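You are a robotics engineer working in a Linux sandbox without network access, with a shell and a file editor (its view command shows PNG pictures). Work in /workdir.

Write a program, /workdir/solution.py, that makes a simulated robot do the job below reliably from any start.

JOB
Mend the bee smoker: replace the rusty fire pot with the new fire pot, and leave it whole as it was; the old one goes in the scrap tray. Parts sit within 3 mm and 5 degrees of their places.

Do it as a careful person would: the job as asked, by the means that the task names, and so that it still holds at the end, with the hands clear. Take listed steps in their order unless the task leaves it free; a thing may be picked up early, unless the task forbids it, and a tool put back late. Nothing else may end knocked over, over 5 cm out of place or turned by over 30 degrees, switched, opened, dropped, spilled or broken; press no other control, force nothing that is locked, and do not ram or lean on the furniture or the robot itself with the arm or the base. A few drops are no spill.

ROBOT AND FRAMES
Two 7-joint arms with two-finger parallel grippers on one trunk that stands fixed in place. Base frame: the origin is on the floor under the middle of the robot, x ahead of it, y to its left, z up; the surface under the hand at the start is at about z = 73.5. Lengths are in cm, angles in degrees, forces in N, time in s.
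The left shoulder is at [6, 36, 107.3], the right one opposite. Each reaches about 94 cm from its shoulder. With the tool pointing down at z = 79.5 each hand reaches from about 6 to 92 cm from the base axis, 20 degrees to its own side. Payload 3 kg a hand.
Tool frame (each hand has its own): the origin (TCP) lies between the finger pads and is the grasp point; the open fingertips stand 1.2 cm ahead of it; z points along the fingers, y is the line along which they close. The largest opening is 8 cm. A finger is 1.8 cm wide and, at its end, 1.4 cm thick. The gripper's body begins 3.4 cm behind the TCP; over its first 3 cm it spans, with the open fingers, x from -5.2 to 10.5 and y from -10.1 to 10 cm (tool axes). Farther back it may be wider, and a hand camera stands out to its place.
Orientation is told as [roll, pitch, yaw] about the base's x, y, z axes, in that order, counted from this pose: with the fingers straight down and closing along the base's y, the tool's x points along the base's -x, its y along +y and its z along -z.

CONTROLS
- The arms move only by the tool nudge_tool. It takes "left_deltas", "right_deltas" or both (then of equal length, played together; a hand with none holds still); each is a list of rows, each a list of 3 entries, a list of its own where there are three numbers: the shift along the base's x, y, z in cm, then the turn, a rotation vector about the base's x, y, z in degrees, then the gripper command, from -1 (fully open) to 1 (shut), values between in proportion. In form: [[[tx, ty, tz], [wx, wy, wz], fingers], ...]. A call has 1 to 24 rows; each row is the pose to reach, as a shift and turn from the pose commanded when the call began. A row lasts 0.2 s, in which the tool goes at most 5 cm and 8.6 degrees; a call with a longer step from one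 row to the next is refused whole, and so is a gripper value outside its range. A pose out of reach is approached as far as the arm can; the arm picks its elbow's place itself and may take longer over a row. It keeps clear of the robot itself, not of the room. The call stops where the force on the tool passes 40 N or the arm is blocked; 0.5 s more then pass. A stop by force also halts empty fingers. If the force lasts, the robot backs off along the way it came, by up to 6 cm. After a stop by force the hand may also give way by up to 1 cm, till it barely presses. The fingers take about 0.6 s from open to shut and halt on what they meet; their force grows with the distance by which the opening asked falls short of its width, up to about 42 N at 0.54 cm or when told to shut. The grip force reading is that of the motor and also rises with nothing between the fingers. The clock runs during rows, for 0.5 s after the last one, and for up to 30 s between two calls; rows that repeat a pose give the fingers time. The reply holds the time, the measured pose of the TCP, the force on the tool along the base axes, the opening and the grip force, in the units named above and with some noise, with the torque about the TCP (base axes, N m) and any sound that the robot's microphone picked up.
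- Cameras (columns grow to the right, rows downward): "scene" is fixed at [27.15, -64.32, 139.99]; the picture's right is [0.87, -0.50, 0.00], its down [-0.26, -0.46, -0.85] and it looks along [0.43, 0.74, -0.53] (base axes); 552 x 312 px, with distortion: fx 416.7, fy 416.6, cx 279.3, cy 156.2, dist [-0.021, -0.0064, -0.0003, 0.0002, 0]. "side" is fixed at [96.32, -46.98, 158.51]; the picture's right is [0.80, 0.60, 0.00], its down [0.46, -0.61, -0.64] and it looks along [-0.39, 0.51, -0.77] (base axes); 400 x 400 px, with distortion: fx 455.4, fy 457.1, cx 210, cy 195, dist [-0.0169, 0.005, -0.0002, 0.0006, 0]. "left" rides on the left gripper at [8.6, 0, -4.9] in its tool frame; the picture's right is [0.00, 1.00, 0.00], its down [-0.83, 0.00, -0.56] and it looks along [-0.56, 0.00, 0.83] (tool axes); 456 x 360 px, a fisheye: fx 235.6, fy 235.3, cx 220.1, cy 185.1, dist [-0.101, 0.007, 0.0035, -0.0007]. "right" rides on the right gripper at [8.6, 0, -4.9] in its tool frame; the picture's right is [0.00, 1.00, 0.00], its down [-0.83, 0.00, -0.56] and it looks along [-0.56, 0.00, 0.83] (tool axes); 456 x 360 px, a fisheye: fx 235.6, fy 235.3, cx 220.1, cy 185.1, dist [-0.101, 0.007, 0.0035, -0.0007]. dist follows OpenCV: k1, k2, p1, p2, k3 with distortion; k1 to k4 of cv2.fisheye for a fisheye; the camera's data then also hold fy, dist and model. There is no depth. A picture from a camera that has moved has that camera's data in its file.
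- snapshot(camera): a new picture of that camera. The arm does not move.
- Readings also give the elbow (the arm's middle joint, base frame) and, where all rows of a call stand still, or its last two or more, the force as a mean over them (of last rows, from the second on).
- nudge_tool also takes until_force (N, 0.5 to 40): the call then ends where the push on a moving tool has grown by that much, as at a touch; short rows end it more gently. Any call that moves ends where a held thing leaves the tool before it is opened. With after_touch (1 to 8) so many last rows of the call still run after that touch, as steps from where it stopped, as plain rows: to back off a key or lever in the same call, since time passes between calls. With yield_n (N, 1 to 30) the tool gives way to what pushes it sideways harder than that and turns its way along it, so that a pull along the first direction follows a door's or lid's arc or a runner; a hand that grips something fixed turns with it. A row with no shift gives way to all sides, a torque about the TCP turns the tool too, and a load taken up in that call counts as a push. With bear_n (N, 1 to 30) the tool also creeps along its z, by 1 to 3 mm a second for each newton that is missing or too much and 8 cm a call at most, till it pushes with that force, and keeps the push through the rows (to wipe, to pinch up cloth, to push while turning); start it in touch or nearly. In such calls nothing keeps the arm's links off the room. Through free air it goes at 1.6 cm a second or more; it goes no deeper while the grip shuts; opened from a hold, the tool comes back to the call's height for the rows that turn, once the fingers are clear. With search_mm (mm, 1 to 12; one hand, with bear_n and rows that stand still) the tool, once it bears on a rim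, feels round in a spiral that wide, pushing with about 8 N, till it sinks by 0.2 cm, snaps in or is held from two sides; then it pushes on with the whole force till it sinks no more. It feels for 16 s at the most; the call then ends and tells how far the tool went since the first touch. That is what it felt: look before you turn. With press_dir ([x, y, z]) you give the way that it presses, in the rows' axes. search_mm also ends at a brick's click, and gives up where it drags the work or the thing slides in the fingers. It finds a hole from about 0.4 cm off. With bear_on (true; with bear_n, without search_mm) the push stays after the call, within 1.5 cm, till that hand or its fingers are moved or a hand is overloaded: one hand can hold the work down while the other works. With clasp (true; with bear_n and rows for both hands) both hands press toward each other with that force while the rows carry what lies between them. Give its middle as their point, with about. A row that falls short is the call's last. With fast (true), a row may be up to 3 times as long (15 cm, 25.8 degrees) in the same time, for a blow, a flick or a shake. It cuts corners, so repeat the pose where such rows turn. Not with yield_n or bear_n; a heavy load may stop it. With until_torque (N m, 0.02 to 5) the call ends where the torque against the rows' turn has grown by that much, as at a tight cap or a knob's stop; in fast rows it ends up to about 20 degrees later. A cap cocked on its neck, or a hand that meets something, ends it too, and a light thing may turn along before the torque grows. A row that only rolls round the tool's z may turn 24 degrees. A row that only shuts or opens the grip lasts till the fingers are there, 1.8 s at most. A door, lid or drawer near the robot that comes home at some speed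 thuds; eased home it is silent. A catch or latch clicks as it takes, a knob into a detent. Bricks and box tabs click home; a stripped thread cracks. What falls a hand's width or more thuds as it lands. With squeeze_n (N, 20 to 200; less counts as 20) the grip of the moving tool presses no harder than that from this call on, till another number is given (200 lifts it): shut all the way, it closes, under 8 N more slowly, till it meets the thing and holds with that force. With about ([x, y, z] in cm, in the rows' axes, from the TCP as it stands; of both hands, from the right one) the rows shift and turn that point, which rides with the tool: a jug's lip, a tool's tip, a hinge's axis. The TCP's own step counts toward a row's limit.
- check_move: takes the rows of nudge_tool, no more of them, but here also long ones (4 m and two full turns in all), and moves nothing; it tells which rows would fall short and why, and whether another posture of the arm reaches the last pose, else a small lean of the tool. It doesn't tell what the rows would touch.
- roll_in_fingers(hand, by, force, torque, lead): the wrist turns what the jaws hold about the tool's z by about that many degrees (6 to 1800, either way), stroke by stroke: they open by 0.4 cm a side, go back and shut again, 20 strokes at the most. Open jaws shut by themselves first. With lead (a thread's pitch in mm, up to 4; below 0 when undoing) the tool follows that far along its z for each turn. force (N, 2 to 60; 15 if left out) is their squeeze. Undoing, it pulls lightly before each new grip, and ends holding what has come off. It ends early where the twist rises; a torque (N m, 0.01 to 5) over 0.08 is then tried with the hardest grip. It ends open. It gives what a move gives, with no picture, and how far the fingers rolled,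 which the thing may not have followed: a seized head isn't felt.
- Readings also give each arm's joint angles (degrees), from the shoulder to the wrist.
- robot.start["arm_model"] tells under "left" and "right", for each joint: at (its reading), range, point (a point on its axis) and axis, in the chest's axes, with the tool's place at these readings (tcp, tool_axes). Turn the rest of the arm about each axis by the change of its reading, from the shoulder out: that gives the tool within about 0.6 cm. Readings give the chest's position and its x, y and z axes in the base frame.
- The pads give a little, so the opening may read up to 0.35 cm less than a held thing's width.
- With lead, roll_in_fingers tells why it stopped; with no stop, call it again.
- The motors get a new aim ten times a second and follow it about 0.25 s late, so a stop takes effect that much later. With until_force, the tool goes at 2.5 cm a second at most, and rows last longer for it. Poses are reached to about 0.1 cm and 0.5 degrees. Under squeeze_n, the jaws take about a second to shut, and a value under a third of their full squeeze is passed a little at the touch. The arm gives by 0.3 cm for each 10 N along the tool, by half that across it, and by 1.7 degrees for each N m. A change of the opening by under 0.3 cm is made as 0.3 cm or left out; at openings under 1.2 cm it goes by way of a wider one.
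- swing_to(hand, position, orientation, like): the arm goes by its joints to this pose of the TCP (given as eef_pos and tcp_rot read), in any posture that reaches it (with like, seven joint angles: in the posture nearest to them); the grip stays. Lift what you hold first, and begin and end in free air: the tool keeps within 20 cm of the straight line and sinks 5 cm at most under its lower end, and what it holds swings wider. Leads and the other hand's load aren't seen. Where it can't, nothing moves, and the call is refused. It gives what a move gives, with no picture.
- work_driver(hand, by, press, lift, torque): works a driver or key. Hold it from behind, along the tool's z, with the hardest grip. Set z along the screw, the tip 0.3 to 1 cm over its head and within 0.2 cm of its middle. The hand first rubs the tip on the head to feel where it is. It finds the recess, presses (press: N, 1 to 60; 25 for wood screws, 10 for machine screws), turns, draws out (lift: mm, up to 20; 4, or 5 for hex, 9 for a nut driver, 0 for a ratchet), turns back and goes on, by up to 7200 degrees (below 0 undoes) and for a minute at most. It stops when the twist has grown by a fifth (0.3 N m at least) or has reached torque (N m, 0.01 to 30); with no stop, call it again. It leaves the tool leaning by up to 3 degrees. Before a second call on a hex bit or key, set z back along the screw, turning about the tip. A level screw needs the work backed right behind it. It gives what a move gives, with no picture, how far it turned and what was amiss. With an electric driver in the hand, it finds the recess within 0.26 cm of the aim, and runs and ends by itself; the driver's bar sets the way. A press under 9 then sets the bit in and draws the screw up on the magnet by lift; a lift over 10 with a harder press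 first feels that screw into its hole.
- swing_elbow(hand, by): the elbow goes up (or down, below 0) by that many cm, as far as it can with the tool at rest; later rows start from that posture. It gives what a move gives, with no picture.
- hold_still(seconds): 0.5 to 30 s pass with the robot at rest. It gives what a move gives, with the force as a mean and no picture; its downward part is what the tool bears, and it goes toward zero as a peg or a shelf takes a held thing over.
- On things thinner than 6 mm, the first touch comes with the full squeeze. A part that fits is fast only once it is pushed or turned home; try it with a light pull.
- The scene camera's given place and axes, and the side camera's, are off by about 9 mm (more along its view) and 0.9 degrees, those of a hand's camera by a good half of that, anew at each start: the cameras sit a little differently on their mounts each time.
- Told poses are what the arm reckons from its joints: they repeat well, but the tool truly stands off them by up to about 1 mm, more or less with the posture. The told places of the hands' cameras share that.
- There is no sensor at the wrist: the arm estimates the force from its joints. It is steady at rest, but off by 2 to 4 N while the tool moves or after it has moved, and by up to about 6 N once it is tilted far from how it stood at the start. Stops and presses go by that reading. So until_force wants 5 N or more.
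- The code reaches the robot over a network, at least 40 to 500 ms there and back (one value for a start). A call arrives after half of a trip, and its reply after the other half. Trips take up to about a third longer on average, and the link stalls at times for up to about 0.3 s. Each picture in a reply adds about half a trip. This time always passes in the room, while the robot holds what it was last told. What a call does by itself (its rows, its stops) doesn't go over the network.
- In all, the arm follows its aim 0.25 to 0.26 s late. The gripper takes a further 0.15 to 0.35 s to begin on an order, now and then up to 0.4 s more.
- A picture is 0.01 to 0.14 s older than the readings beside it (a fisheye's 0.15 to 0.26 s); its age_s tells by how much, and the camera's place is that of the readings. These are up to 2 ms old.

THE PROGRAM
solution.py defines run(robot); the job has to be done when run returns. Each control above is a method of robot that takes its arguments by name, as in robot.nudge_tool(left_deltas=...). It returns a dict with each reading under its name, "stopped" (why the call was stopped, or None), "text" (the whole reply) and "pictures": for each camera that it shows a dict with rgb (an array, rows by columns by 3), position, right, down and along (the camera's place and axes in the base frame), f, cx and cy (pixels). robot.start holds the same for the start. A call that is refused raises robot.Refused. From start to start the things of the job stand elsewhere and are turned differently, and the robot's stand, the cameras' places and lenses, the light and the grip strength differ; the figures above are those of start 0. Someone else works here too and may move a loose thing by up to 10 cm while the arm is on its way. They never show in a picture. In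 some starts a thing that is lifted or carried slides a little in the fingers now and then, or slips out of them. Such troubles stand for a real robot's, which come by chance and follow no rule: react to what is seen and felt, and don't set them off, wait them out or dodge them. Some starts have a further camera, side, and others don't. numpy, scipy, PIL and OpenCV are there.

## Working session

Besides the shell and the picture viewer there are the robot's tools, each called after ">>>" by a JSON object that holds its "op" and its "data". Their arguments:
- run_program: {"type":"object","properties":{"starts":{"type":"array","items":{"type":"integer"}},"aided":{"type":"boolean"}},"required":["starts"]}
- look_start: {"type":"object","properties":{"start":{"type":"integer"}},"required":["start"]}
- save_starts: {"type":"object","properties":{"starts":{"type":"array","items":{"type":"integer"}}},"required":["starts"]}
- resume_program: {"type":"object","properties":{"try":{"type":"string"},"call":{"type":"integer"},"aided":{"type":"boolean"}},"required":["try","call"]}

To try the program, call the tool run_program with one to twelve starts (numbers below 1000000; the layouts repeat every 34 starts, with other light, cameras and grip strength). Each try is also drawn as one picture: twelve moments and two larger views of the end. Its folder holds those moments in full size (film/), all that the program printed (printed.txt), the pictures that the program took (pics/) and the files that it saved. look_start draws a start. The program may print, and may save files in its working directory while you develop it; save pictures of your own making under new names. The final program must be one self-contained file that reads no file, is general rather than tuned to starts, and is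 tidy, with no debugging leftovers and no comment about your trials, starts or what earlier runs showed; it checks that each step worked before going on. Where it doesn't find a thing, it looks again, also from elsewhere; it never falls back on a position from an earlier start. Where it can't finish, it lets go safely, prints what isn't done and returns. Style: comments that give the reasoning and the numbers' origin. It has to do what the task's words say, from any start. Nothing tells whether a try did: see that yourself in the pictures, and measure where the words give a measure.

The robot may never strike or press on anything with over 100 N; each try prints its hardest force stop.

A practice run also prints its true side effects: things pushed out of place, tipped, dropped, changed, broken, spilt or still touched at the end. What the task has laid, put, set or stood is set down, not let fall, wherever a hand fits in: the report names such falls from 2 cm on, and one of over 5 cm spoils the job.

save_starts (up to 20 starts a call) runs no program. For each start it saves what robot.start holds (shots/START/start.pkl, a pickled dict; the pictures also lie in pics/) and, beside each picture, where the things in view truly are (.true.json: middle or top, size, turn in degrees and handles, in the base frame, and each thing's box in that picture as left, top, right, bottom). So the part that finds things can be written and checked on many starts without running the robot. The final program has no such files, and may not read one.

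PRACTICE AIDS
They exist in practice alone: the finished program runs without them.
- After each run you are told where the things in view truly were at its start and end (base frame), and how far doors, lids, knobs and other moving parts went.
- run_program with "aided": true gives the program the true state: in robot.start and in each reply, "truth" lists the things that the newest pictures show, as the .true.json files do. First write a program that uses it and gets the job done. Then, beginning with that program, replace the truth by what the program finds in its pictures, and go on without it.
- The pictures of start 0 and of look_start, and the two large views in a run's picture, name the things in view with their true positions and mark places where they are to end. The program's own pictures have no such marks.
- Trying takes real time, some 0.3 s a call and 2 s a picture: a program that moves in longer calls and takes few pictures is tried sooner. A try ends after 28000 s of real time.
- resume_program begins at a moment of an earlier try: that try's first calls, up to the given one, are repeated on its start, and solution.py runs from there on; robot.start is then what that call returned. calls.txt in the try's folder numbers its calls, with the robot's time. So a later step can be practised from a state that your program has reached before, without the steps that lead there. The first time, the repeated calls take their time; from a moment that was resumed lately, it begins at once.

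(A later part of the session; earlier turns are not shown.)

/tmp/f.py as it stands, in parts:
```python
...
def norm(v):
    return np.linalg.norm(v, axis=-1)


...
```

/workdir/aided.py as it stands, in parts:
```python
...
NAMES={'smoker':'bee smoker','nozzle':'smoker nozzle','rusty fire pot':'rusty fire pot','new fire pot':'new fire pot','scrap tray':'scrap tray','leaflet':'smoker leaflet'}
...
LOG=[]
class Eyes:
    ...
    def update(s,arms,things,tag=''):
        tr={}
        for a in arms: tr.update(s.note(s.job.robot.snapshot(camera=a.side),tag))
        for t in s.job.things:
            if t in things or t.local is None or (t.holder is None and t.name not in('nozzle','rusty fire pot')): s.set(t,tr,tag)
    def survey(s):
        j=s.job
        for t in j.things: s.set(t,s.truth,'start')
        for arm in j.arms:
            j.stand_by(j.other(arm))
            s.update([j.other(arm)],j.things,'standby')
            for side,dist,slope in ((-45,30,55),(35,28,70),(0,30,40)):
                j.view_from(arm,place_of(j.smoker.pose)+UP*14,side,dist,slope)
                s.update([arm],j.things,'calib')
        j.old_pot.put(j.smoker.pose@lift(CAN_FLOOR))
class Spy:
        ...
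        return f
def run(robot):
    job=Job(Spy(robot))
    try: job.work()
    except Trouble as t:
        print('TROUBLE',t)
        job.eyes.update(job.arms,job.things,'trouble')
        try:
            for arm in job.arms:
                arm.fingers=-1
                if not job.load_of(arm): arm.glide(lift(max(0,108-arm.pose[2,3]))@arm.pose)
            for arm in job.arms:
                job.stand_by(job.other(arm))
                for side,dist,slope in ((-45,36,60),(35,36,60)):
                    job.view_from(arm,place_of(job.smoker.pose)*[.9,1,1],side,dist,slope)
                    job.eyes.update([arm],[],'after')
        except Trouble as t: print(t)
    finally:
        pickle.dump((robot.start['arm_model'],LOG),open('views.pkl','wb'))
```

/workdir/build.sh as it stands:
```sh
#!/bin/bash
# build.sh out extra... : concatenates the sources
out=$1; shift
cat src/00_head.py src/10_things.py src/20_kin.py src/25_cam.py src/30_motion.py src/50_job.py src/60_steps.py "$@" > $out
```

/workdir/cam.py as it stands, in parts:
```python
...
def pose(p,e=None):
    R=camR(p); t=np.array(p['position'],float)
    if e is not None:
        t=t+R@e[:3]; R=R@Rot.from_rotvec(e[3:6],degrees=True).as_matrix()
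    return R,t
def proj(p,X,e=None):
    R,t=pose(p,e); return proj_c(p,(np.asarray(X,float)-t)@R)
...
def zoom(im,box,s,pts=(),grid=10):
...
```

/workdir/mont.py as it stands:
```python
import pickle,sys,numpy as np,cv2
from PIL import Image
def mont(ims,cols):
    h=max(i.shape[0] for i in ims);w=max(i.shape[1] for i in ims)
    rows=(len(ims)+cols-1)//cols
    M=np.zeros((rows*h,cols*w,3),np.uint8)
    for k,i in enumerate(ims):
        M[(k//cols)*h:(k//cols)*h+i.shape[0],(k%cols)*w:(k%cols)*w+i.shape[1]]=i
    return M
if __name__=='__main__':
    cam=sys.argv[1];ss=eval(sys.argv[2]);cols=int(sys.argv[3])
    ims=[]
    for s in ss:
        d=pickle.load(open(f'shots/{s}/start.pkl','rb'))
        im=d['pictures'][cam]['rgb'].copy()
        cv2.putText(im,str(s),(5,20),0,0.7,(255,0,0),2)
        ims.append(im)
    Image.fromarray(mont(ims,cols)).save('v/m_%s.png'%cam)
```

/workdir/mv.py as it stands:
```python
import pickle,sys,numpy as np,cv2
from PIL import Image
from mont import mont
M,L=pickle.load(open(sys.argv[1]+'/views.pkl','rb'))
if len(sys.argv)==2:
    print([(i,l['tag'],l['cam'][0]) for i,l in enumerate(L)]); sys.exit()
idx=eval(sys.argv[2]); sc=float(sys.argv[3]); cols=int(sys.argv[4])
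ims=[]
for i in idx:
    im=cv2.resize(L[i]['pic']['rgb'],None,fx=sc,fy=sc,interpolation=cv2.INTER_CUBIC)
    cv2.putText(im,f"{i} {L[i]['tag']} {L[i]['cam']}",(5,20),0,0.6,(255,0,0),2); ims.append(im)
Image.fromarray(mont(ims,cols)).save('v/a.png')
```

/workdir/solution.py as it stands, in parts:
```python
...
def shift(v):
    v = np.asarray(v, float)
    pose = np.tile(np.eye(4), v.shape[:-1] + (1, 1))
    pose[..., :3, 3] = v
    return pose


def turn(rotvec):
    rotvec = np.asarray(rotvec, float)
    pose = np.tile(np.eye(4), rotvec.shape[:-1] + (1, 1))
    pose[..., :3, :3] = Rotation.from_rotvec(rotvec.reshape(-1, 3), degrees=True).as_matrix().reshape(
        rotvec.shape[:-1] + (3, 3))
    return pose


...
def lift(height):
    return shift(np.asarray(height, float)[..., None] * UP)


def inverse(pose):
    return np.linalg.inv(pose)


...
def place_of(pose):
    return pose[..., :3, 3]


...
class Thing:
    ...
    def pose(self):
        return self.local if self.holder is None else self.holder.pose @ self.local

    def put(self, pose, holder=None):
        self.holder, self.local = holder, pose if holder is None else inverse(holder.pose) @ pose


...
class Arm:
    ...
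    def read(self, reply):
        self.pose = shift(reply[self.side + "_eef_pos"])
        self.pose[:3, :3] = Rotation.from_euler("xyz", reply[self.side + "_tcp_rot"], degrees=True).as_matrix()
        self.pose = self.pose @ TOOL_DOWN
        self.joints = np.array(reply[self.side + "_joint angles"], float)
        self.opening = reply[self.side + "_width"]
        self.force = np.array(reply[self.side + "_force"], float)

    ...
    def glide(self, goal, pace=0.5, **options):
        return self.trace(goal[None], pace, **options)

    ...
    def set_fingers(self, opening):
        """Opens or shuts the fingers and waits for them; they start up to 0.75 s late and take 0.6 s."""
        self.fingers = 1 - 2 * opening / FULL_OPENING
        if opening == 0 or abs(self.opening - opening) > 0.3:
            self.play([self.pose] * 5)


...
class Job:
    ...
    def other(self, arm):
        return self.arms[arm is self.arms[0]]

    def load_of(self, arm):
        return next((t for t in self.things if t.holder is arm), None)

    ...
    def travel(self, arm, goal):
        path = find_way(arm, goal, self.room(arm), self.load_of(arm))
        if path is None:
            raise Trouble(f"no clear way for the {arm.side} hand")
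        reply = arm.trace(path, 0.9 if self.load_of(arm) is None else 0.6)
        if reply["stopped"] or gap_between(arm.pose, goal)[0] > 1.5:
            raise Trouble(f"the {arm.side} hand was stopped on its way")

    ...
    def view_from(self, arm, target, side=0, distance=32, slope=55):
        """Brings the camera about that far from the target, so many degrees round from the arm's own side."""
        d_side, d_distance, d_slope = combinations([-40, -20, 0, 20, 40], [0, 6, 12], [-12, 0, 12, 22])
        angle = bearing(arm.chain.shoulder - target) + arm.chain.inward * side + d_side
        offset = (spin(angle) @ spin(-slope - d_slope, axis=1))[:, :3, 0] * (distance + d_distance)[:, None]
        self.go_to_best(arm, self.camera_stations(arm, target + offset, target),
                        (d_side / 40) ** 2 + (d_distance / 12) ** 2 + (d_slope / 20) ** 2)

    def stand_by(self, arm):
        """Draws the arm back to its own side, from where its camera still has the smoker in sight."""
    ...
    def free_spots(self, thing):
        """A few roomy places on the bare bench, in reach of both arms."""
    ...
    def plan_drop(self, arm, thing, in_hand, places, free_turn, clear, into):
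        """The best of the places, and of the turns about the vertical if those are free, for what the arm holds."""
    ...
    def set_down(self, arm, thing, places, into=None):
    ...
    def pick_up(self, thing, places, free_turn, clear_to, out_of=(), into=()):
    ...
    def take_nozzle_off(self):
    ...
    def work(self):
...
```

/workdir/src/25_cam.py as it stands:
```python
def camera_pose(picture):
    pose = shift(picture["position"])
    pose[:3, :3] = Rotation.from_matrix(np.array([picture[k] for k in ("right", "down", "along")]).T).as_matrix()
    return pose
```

View /workdir/v/a.png

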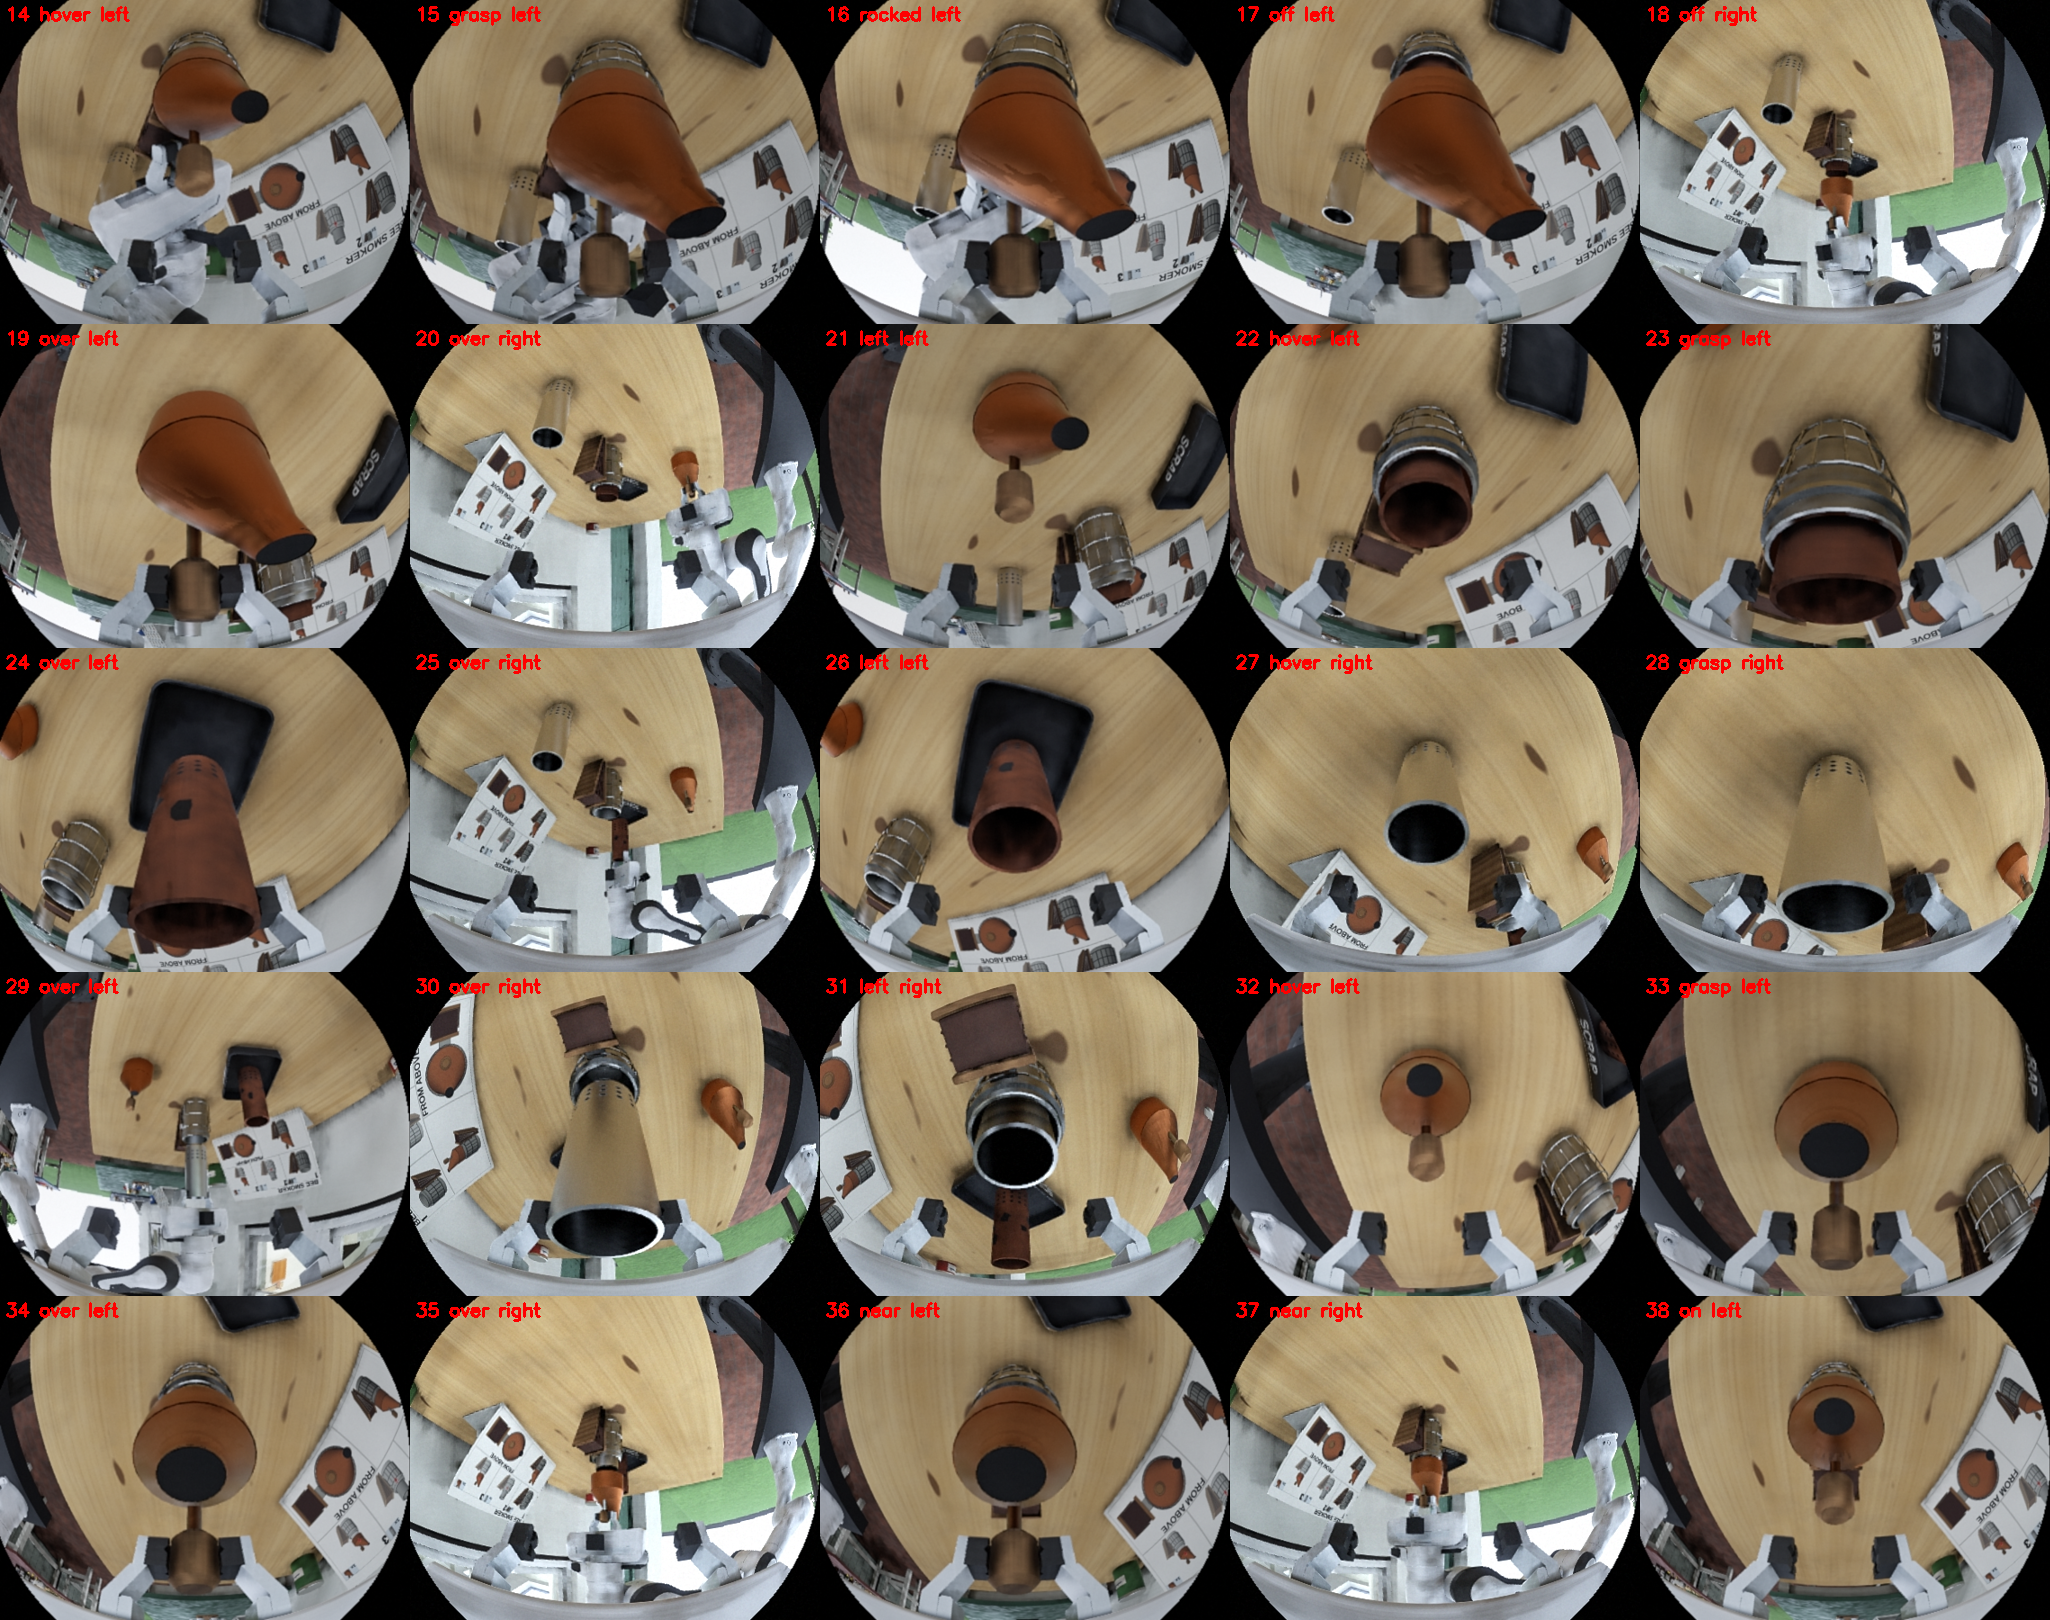

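```bash
cd /workdir && cat > zz.py <<'E'
import pickle,sys,numpy as np,cv2
from PIL import Image
from mont import mont
from cam import *
# zz.py name halfsize_cm px cols run:idx ...
name,half,px,cols=sys.argv[1],float(sys.argv[2]),int(sys.argv[3]),int(sys.argv[4])
ims=[];C={}
for a in sys.argv[5:]:
    r,ii=a.split(':')
    if r not in C: C[r]=pickle.load(open('runs/'+r+'/views.pkl','rb'))[1]
    for i in eval('['+ii+']'):
        l=C[r][i];p=l['pic']
        if name not in l['truth']: continue
        c=np.array(l['truth'][name]['centre']);uv=proj(p,c);h=int(half*p['f']/np.linalg.norm(c-p['position']))
        u,v=int(uv[0]),int(uv[1])
        o=cv2.resize(zoom(p['rgb'],(u-h,v-h,u+h,v+h),px/2/h,grid=0),(px,px))[::-1,::-1].copy()
        cv2.putText(o,f"{r} {i} {l['tag']}",(5,15),0,0.5,(0,0,255),1);ims.append(o)
Image.fromarray(mont(ims,cols)).save('v/a.png')
E
python mv.py runs/016_start21; python zz.py "bee smoker" 11 480 4 016_start19:9,10,11,21,24,27,31,33 016_start21:5,6,7,9,10,11,22,31
```

```text
[(0, 'start', 's'), (1, 'start', 'r'), (2, 'start', 'l'), (3, 'start', 's'), (4, 'standby', 'r'), (5, 'calib', 'l'), (6, 'calib', 'l'), (7, 'calib', 'l'), (8, 'standby', 'l'), (9, 'calib', 'r'), (10, 'calib', 'r'), (11, 'calib', 'r'), (12, 'press', 'l'), (13, 'press', 'r'), (14, 'hover', 'l'), (15, 'grasp', 'l'), (16, 'rocked', 'l'), (17, 'off', 'l'), (18, 'off', 'r'), (19, 'over', 'l'), (20, 'over', 'r'), (21, 'left', 'l'), (22, 'hover', 'r'), (23, 'grasp', 'r'), (24, 'over', 'l'), (25, 'over', 'r'), (26, 'left', 'r'), (27, 'hover', 'r'), (28, 'grasp', 'r'), (29, 'over', 'l'), (30, 'over', 'r'), (31, 'left', 'r'), (32, 'hover', 'r'), (33, 'grasp', 'r'), (34, 'over', 'l'), (35, 'over', 'r'), (36, 'near', 'l'), (37, 'near', 'r'), (38, 'on', 'r'), (39, 'end', 'l'), (40, 'end',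 'r')]
```

View /workdir/v/a.png

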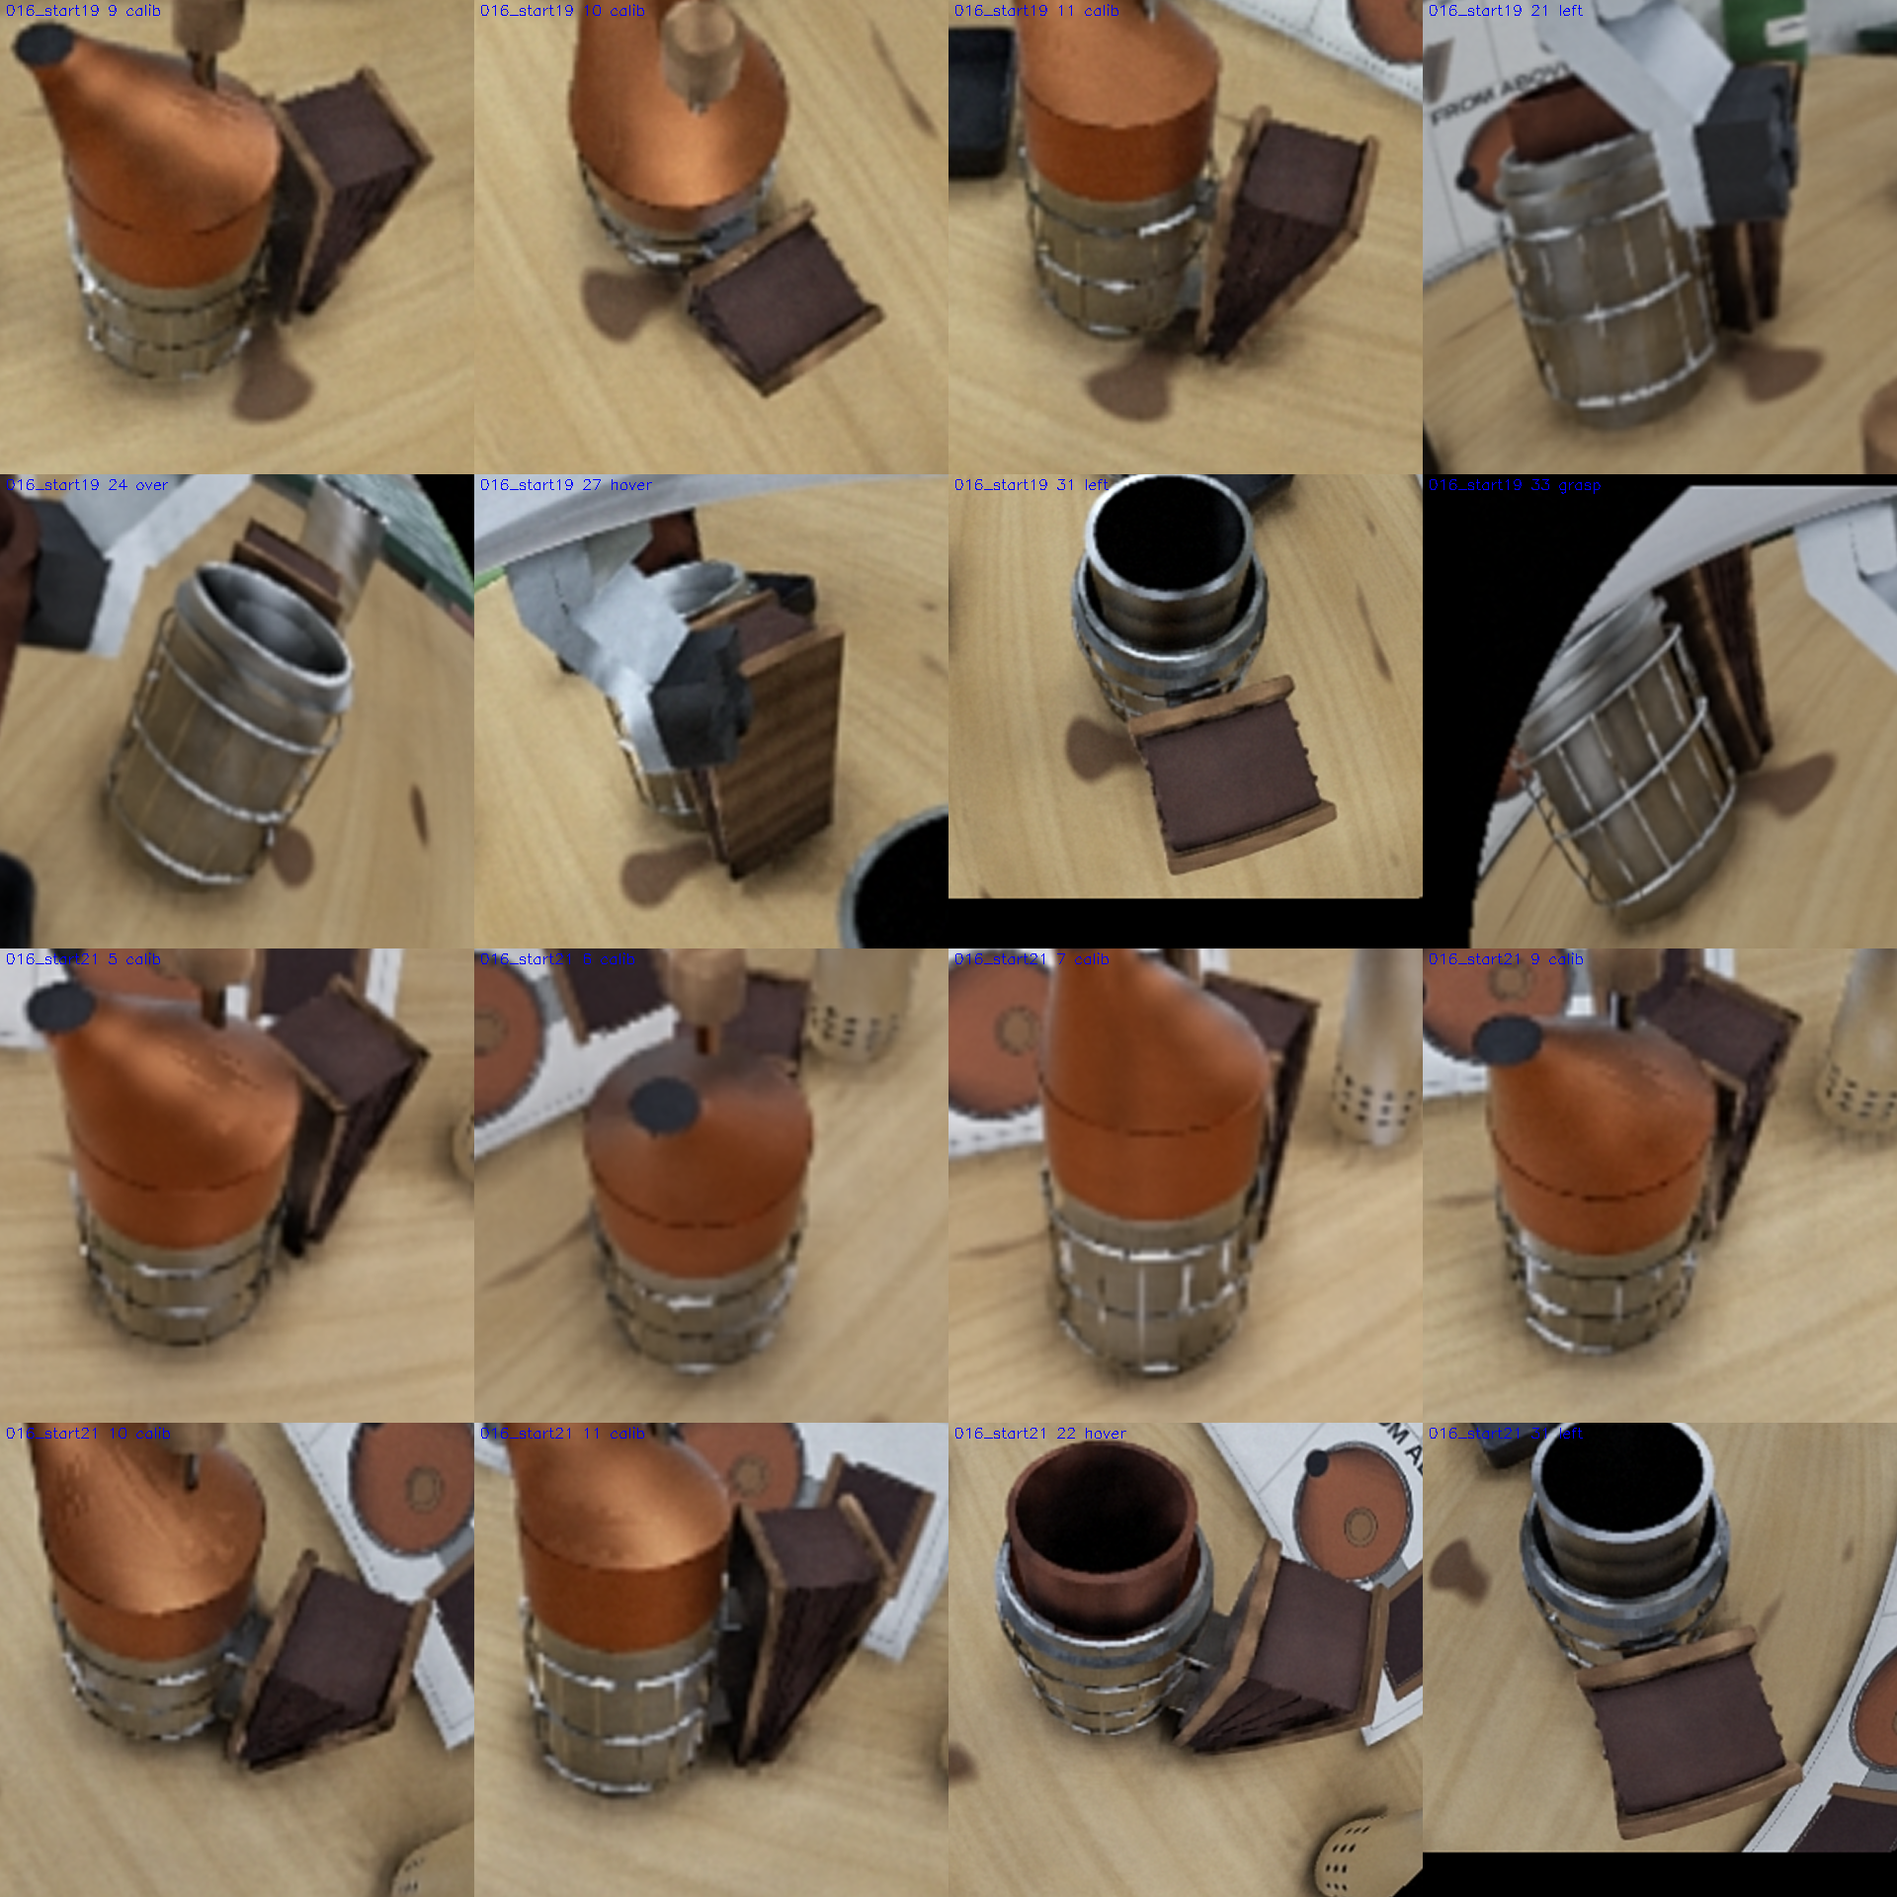

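```bash
cd /workdir && python - <<'E'
s=open('aided.py').read()
s=s.replace("""        for arm in j.arms:
            j.stand_by(j.other(arm))
            s.update([j.other(arm)],j.things,'standby')
""","""        for arm in j.arms:
            j.stand_by(arm)
        s.update(j.arms,j.things,'standby')
        for arm in j.arms:
            j.stand_by(j.other(arm))
""")
a=s.index("def run(robot):")
s=s[:a]+'''def after(job,names):
    try:
        for arm in job.arms:
            arm.fingers=-1
            if not job.load_of(arm): arm.glide(lift(max(0,108-arm.pose[2,3]))@arm.pose)
        for arm in job.arms: job.stand_by(arm)
        job.eyes.update(job.arms,[],'after')
        for n in names:
            for arm in job.arms:
                job.stand_by(job.other(arm))
                for side,dist,slope in ((-45,34,60),(35,30,65)):
                    try:
                        job.view_from(arm,np.array(job.eyes.truth[NAMES[n]]['centre']),side,dist,slope)
                        job.eyes.update([arm],[],'after')
                    except Trouble as t: print(t)
    except Trouble as t: print(t)
def run(robot):
    job=Job(Spy(robot))
    try: job.work()
    except Trouble as t:
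        print('TROUBLE',t)
        job.eyes.update(job.arms,job.things,'trouble')
        after(job,[n for n in NAMES if n in str(t)][:1] or ['smoker'])
    finally:
        pickle.dump((robot.start['arm_model'],LOG),open('views.pkl','wb'))
'''
open('aided.py','w').write(s)
open('lay.py','w').write('''
def run(robot):
    job=Job(Spy(robot)); rng=np.random.default_rng(int(abs(robot.start['left_eef_pos'][0])*100))
    def tip(arm,thing,a):
        arm.glide(lift(3)@arm.pose)
        p=place_of(arm.pose); arm.glide(shift(p)@turn(arm.pose[:3,1]*a)@shift(-p)@arm.pose)
        thing.put(thing.pose); arm.set_fingers(8)
    try:
        job.eyes.survey()
        job.set_down=lambda arm,thing,places,into=None:(job.travel(arm,lift(6)@job.plan_drop(arm,thing,thing.local,places,True,6,[])@inverse(thing.local)),tip(arm,thing,rng.choice([-35,35])))
        job.take_nozzle_off()
        arm=job.pick_up(job.new_pot,job.free_spots(job.new_pot),True,5)
        job.set_down(arm,job.new_pot,job.free_spots(job.new_pot))
    except Trouble as t:
        print('TROUBLE',t)
    try:
        job.eyes.update(job.arms,[],'trouble')
        after(job,['new fire pot','nozzle'])
    finally:
        pickle.dump((robot.start['arm_model'],LOG),open('views.pkl','wb'))
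''')
E
./build.sh solution.py aided.py lay.py && python -c "import ast;ast.parse(open('solution.py').read())"
```

```text
(no output)
```

>>> {"op": "run_program", "data": {"starts": [19,21,1,3,4,5], "aided": true}}

```text
start 19: the program ran to its end; ended at 163 s after 81 calls; force stops 0; side effects: none; picture: runs/017_start19/film.png
truly, at the start (base frame, cm): bee smoker middle [69.6, -11.0, 79.9], turned -89.0 degrees; new fire pot middle [66.7, -32.9, 80.7], turned -101.0 degrees; smoker nozzle middle [69.5, -7.0, 91.0], turned -89.0 degrees; porch scrap top [75.4, 13.1, 73.9], turned -64.0 degrees; scrap tray middle [75.4, 13.1, 75.0], turned -64.0 degrees
truly, at the end (base frame, cm): bee smoker middle [69.5, -10.8, 79.9], turned -90.0 degrees; new fire pot middle [35.9, -22.9, 76.3], turned 144.0 degrees; smoker nozzle middle [44.0, 7.3, 76.5], turned -174.0 degrees; rusty fire pot middle [69.5, -7.3, 81.1], turned -90.0 degrees; porch scrap top [75.4, 13.1, 73.9], turned -64.0 degrees
   pull left [  0.4   0.7   5.4  30.  -12.    7.3   0.   30.   68.  315. ]
   pressed 0.69 [ 0.6 -1.  -1.7]
      call 30 t 59.8 None ['heard: pop']
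   pick new fire pot right 0.12
      call 55 t 113.1 None ['heard: thud']
      TRUTH trouble new fire pot  [-12.37  -1.94 -14.49] yaw 0 tilt 90 believed 35.0

start 21: the program ran to its end; ended at 152 s after 75 calls; force stops 0; side effects: porch smoker pot on the floor; picture: runs/017_start21/film.png
truly, at the start (base frame, cm): bee smoker middle [79.7, -9.0, 79.9], turned -59.0 degrees; new fire pot middle [83.4, -25.4, 80.7], turned -165.0 degrees; smoker nozzle middle [77.6, -5.6, 91.0], turned -59.0 degrees; porch scrap top [62.7, 13.9, 73.9], turned -126.0 degrees; scrap tray middle [62.7, 13.9, 75.0], turned -126.0 degrees
truly, at the end (base frame, cm): bee smoker middle [79.1, -7.8, 79.9], turned -55.0 degrees; new fire pot middle [-1.2, -62.5, 2.9], turned -81.0 degrees; smoker nozzle middle [53.1, 4.4, 76.5], turned 44.0 degrees; rusty fire pot middle [77.0, -4.8, 81.1], turned -59.0 degrees; porch scrap top [62.7, 14.0, 73.9], turned -126.0 degrees; scrap tray middle [62.7, 14.0, 75.0], turned -126.0 degrees
   pull left [  0.7   0.9   3.8 150.   40.    7.3  -1.6 -60.   40.  180. ]
   pressed 0.36 [-0.4 -0.7  1.3]
      TRUTH rocked smoker  [0.  0.5 0.4] yaw 0.0 tilt 4 believed 0.0
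      call 35 t 69.1 None ['heard: pop']
      TRUTH off smoker  [-0.6  1.2  0. ] yaw 3.0 tilt 0 believed 0.0
      TRUTH off nozzle held [-0.09  0.24  0.11] yaw -0.8 tilt 2 believed 0.4
      TRUTH off rusty fire pot  [-0.77  0.99 -0.05] yaw 0 tilt 0 believed 0.0
   pick new fire pot right 0.1
      call 59 t 122.9 None ['heard: thud']
      TRUTH trouble new fire pot  [-46.88   2.12 -84.35] yaw 0 tilt 92 believed 34.8
      call 62 t 124.9 None ['heard: thud']
no free place for the left hand
no free place for the left hand
no free place for the right hand
no free place for the right hand

start 1: the program ran to its end; ended at 164 s after 78 calls; force stops 0; side effects: porch smoker pot on the floor; picture: runs/017_start1/film.png
truly, at the start (base frame, cm): bee smoker middle [70.0, -17.3, 79.9], turned -163.0 degrees; new fire pot middle [67.5, -35.1, 80.7], turned 96.0 degrees; smoker nozzle middle [73.9, -16.1, 91.0], turned -163.0 degrees; porch scrap top [86.7, 12.0, 73.9], turned -127.0 degrees; scrap tray middle [86.7, 12.0, 75.0], turned -127.0 degrees
truly, at the end (base frame, cm): bee smoker middle [70.7, -17.5, 79.9], turned -160.0 degrees; new fire pot middle [-39.6, -34.8, 2.9], turned -87.0 degrees; smoker nozzle middle [76.1, -7.2, 76.5], turned -107.0 degrees; rusty fire pot middle [74.0, -16.3, 81.1], turned -159.0 degrees; porch scrap top [86.7, 12.0, 73.9], turned -127.0 degrees; scrap tray middle [86.7, 12.0, 75.0], turned -127.0 degrees; smoker leaflet middle [115.0, -5.1, 86.8], turned -86.0 degrees
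   pull right [  0.4   0.6   4.2 315.  -12.    7.3  -1.6 -45.   40.  180. ]
   pressed 0.02 [-1.1 -1.7  0.9]
      call 35 t 79.7 None ['heard: pop']
      TRUTH rocked smoker  [ 0.5 -0.3  0.2] yaw 0.0 tilt 3 believed 0.0
      TRUTH off smoker  [ 0.7 -0.2  0. ] yaw 3.0 tilt 0 believed 0.0
      TRUTH off rusty fire pot  [ 0.41 -0.1  -0.05] yaw 0 tilt 0 believed 0.0
      call 47 t 105.0 None ['heard: thud']
   pick new fire pot right 0.12
      call 62 t 134.9 None ['heard: thud, thud']
      TRUTH trouble new fire pot  [-78.97 -14.56 -77.98] yaw 0 tilt 48 believed 34.6
      call 65 t 136.6 None ['heard: thud']
no free place for the left hand
no free place for the left hand
no free place for the right hand
no free place for the right hand

start 3: the program ran to its end; ended at 183 s after 81 calls; force stops 0; side effects: none; picture: runs/017_start3/film.png
truly, at the start (base frame, cm): bee smoker middle [73.5, -18.7, 79.9], turned -160.0 degrees; new fire pot middle [75.1, -38.4, 80.7], turned -151.0 degrees; smoker nozzle middle [77.3, -17.4, 91.0], turned -160.0 degrees; porch scrap top [62.7, 6.0, 73.9], turned -65.0 degrees; scrap tray middle [62.7, 6.0, 75.0], turned -65.0 degrees
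truly, at the end (base frame, cm): bee smoker middle [75.2, -17.9, 79.9], turned -160.0 degrees; new fire pot middle [72.4, -30.0, 80.8], turned -142.0 degrees; smoker nozzle middle [49.9, -15.0, 79.5], turned -158.0 degrees; rusty fire pot middle [78.8, -16.5, 81.1], turned -157.0 degrees; porch scrap top [62.7, 6.0, 73.9], turned -65.0 degrees; scrap tray middle [62.7, 6.0, 75.0], turned -65.0 degrees
   pull right [  0.3   0.9   4.2 225.    0.    7.3   0.    0.   55.  180. ]
   pressed 0.1 [ 1.6 -0.6  0.9]
      call 35 t 83.6 None ['heard: pop']
      TRUTH rocked smoker  [1.1 0.6 0.3] yaw 0.0 tilt 5 believed 0.0
      TRUTH rocked nozzle held [0.28 0.16 0.06] yaw 0.0 tilt 9 believed 12.0
      TRUTH off smoker  [1.7 0.8 0. ] yaw 0.0 tilt 0 believed 0.0
      TRUTH off nozzle held [0.2  0.25 0.12] yaw -0.1 tilt 3 believed 0.1
      TRUTH off rusty fire pot  [ 1.78  0.92 -0.05] yaw 0 tilt 0 believed 0.0
      call 47 t 111.4 None ['heard: thud']
   pick new fire pot right 0.12
      call 55 t 127.6 stopped in row 11 (right hand): the held thing left the tool; the commanded pose is now the measured one ['heard: thud']
TROUBLE the new fire pot slipped out of the fingers
      TRUTH trouble new fire pot  [  1.52  -3.49 -15.53] yaw 0 tilt 0 believed 0.2

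start 4: the program ran to its end; ended at 173 s after 84 calls; force stops 0; side effects: none; picture: runs/017_start4/film.png
truly, at the start (base frame, cm): bee smoker middle [74.7, -0.5, 79.9], turned -147.0 degrees; new fire pot middle [48.6, 2.7, 80.7], turned 48.0 degrees; smoker nozzle middle [78.1, 1.7, 91.0], turned -147.0 degrees; porch scrap top [53.7, 23.6, 73.9], turned -120.0 degrees; scrap tray middle [53.7, 23.6, 75.0], turned -120.0 degrees
truly, at the end (base frame, cm): bee smoker middle [75.2, -0.1, 79.9], turned -147.0 degrees; new fire pot middle [48.1, -2.4, 76.4], turned 28.0 degrees; smoker nozzle middle [55.2, -12.3, 76.5], turned 152.0 degrees; rusty fire pot middle [78.4, 2.0, 81.1], turned -148.0 degrees; porch scrap top [53.7, 23.6, 73.9], turned -120.0 degrees; scrap tray middle [53.7, 23.6, 75.0], turned -120.0 degrees
   pull left [  0.5   0.7   4.6  60.  -25.    7.3   1.6  45.   68.    0. ]
   pressed 0.51 [ 0.7 -2.1  0.4]
      call 32 t 64.9 None ['heard: pop']
      TRUTH rocked smoker  [0.2 0.3 0.1] yaw 0.0 tilt 2 believed 0.0
      TRUTH off smoker  [ 0.3  0.1 -0.1] yaw 0.0 tilt 0 believed 0.0
      TRUTH off rusty fire pot  [ 0.55  0.46 -0.05] yaw 0 tilt 0 believed 0.0
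   pick new fire pot left 0.09
      call 58 t 121.4 None ['heard: thud']
      TRUTH trouble new fire pot  [  3.88  -5.68 -14.5 ] yaw 0 tilt 90 believed 34.6

start 5: the program ran to its end; ended at 173 s after 76 calls; force stops 0; side effects: none; picture: runs/017_start5/film.png
truly, at the start (base frame, cm): bee smoker middle [69.9, -18.9, 79.9], turned -111.0 degrees; new fire pot middle [84.6, -33.3, 80.7], turned -51.0 degrees; smoker nozzle middle [71.4, -15.1, 91.0], turned -111.0 degrees; porch scrap top [68.6, 9.6, 73.9], turned -67.0 degrees; scrap tray middle [68.6, 9.6, 75.0], turned -67.0 degrees
truly, at the end (base frame, cm): bee smoker middle [70.3, -18.3, 79.9], turned -112.0 degrees; new fire pot middle [80.6, -33.5, 80.8], turned -47.0 degrees; smoker nozzle middle [45.6, -5.1, 76.5], turned 174.0 degrees; rusty fire pot middle [71.7, -14.8, 81.1], turned -112.0 degrees; porch scrap top [68.6, 9.6, 73.9], turned -67.0 degrees; scrap tray middle [68.6, 9.6, 75.0], turned -67.0 degrees
   pull left [  0.5   0.5   4.7  30.  -25.    7.3   0.    0.   68.    0. ]
   pressed 0.09 [ 0.9 -2.7  3.3]
      call 33 t 74.3 None ['heard: pop']
      TRUTH rocked smoker  [0.3 0.4 0.1] yaw -1.0 tilt 2 believed 0.0
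      TRUTH off rusty fire pot  [ 0.46  0.6  -0.05] yaw 0 tilt 0 believed 0.0
   pick new fire pot right 0.09
      call 55 t 128.7 stopped in row 8 (right hand): the held thing left the tool; the commanded pose is now the measured one ['heard: thud']
TROUBLE the new fire pot slipped out of the fingers
      TRUTH trouble new fire pot  [  1.32   0.02 -19.28] yaw 0 tilt 0 believed 0.2
no free place for the left hand
no free place for the left hand
```

```bash
cd /workdir && ./build.sh solution.py aided.py && python mv.py runs/017_start19 && python mv.py runs/017_start4 && python zz.py "new fire pot" 13 380 5 017_start19:25,26,27,28,29,30,31,32,33,34 017_start4:25,26,27,28,29,30,31,32,33,34 && cp v/a.png v/b.png && python zz.py "smoker nozzle" 11 380 5 017_start19:31,32,33,34 017_start4:31,32,33,34 017_start1:27,28,29,30 017_start21:27,28,29,30 017_start5:24,25,26,27
```

```text
[(0, 'start', 's'), (1, 'start', 'r'), (2, 'start', 'l'), (3, 'start', 's'), (4, 'standby', 'l'), (5, 'standby', 'r'), (6, 'calib', 'l'), (7, 'calib', 'l'), (8, 'calib', 'l'), (9, 'calib', 'r'), (10, 'calib', 'r'), (11, 'calib', 'r'), (12, 'press', 'l'), (13, 'press', 'r'), (14, 'hover', 'l'), (15, 'grasp', 'l'), (16, 'rocked', 'l'), (17, 'off', 'l'), (18, 'off', 'r'), (19, 'hover', 'r'), (20, 'grasp', 'r'), (21, 'trouble', 'l'), (22, 'trouble', 'r'), (23, 'after', 'l'), (24, 'after', 'r'), (25, 'after', 'l'), (26, 'after', 'l'), (27, 'after', 'r'), (28, 'after', 'r'), (29, 'after', 'l'), (30, 'after', 'l'), (31, 'after', 'r'), (32, 'after', 'r')]
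[(0, 'start', 's'), (1, 'start', 'r'), (2, 'start', 'l'), (3, 'start', 's'), (4, 'standby', 'l'), (5, 'standby', 'r'), (6, 'calib', 'l'), (7, 'calib', 'l'), (8, 'calib', 'l'), (9, 'calib', 'r'), (10, 'calib', 'r'), (11, 'calib', 'r'), (12, 'press', 'l'), (13, 'press', 'r'), (14, 'hover', 'l'), (15, 'grasp', 'l'), (16, 'rocked', 'l'), (17, 'off', 'l'), (18, 'off', 'r'), (19, 'hover', 'l'), (20, 'grasp', 'l'), (21, 'trouble', 'l'), (22, 'trouble', 'r'), (23, 'after', 'l'), (24, 'after', 'r'), (25, 'after', 'l'), (26, 'after', 'l'), (27, 'after', 'r'), (28, 'after', 'r'), (29, 'after', 'l'), (30, 'after', 'l'), (31, 'after', 'r'), (32, 'after', 'r')]Traceback (most recent call last):
  File "/workdir/zz.py", line 12, in <module>
    l=C[r][i];p=l['pic']
      ~~~~^^^
IndexError: list index out of range
```

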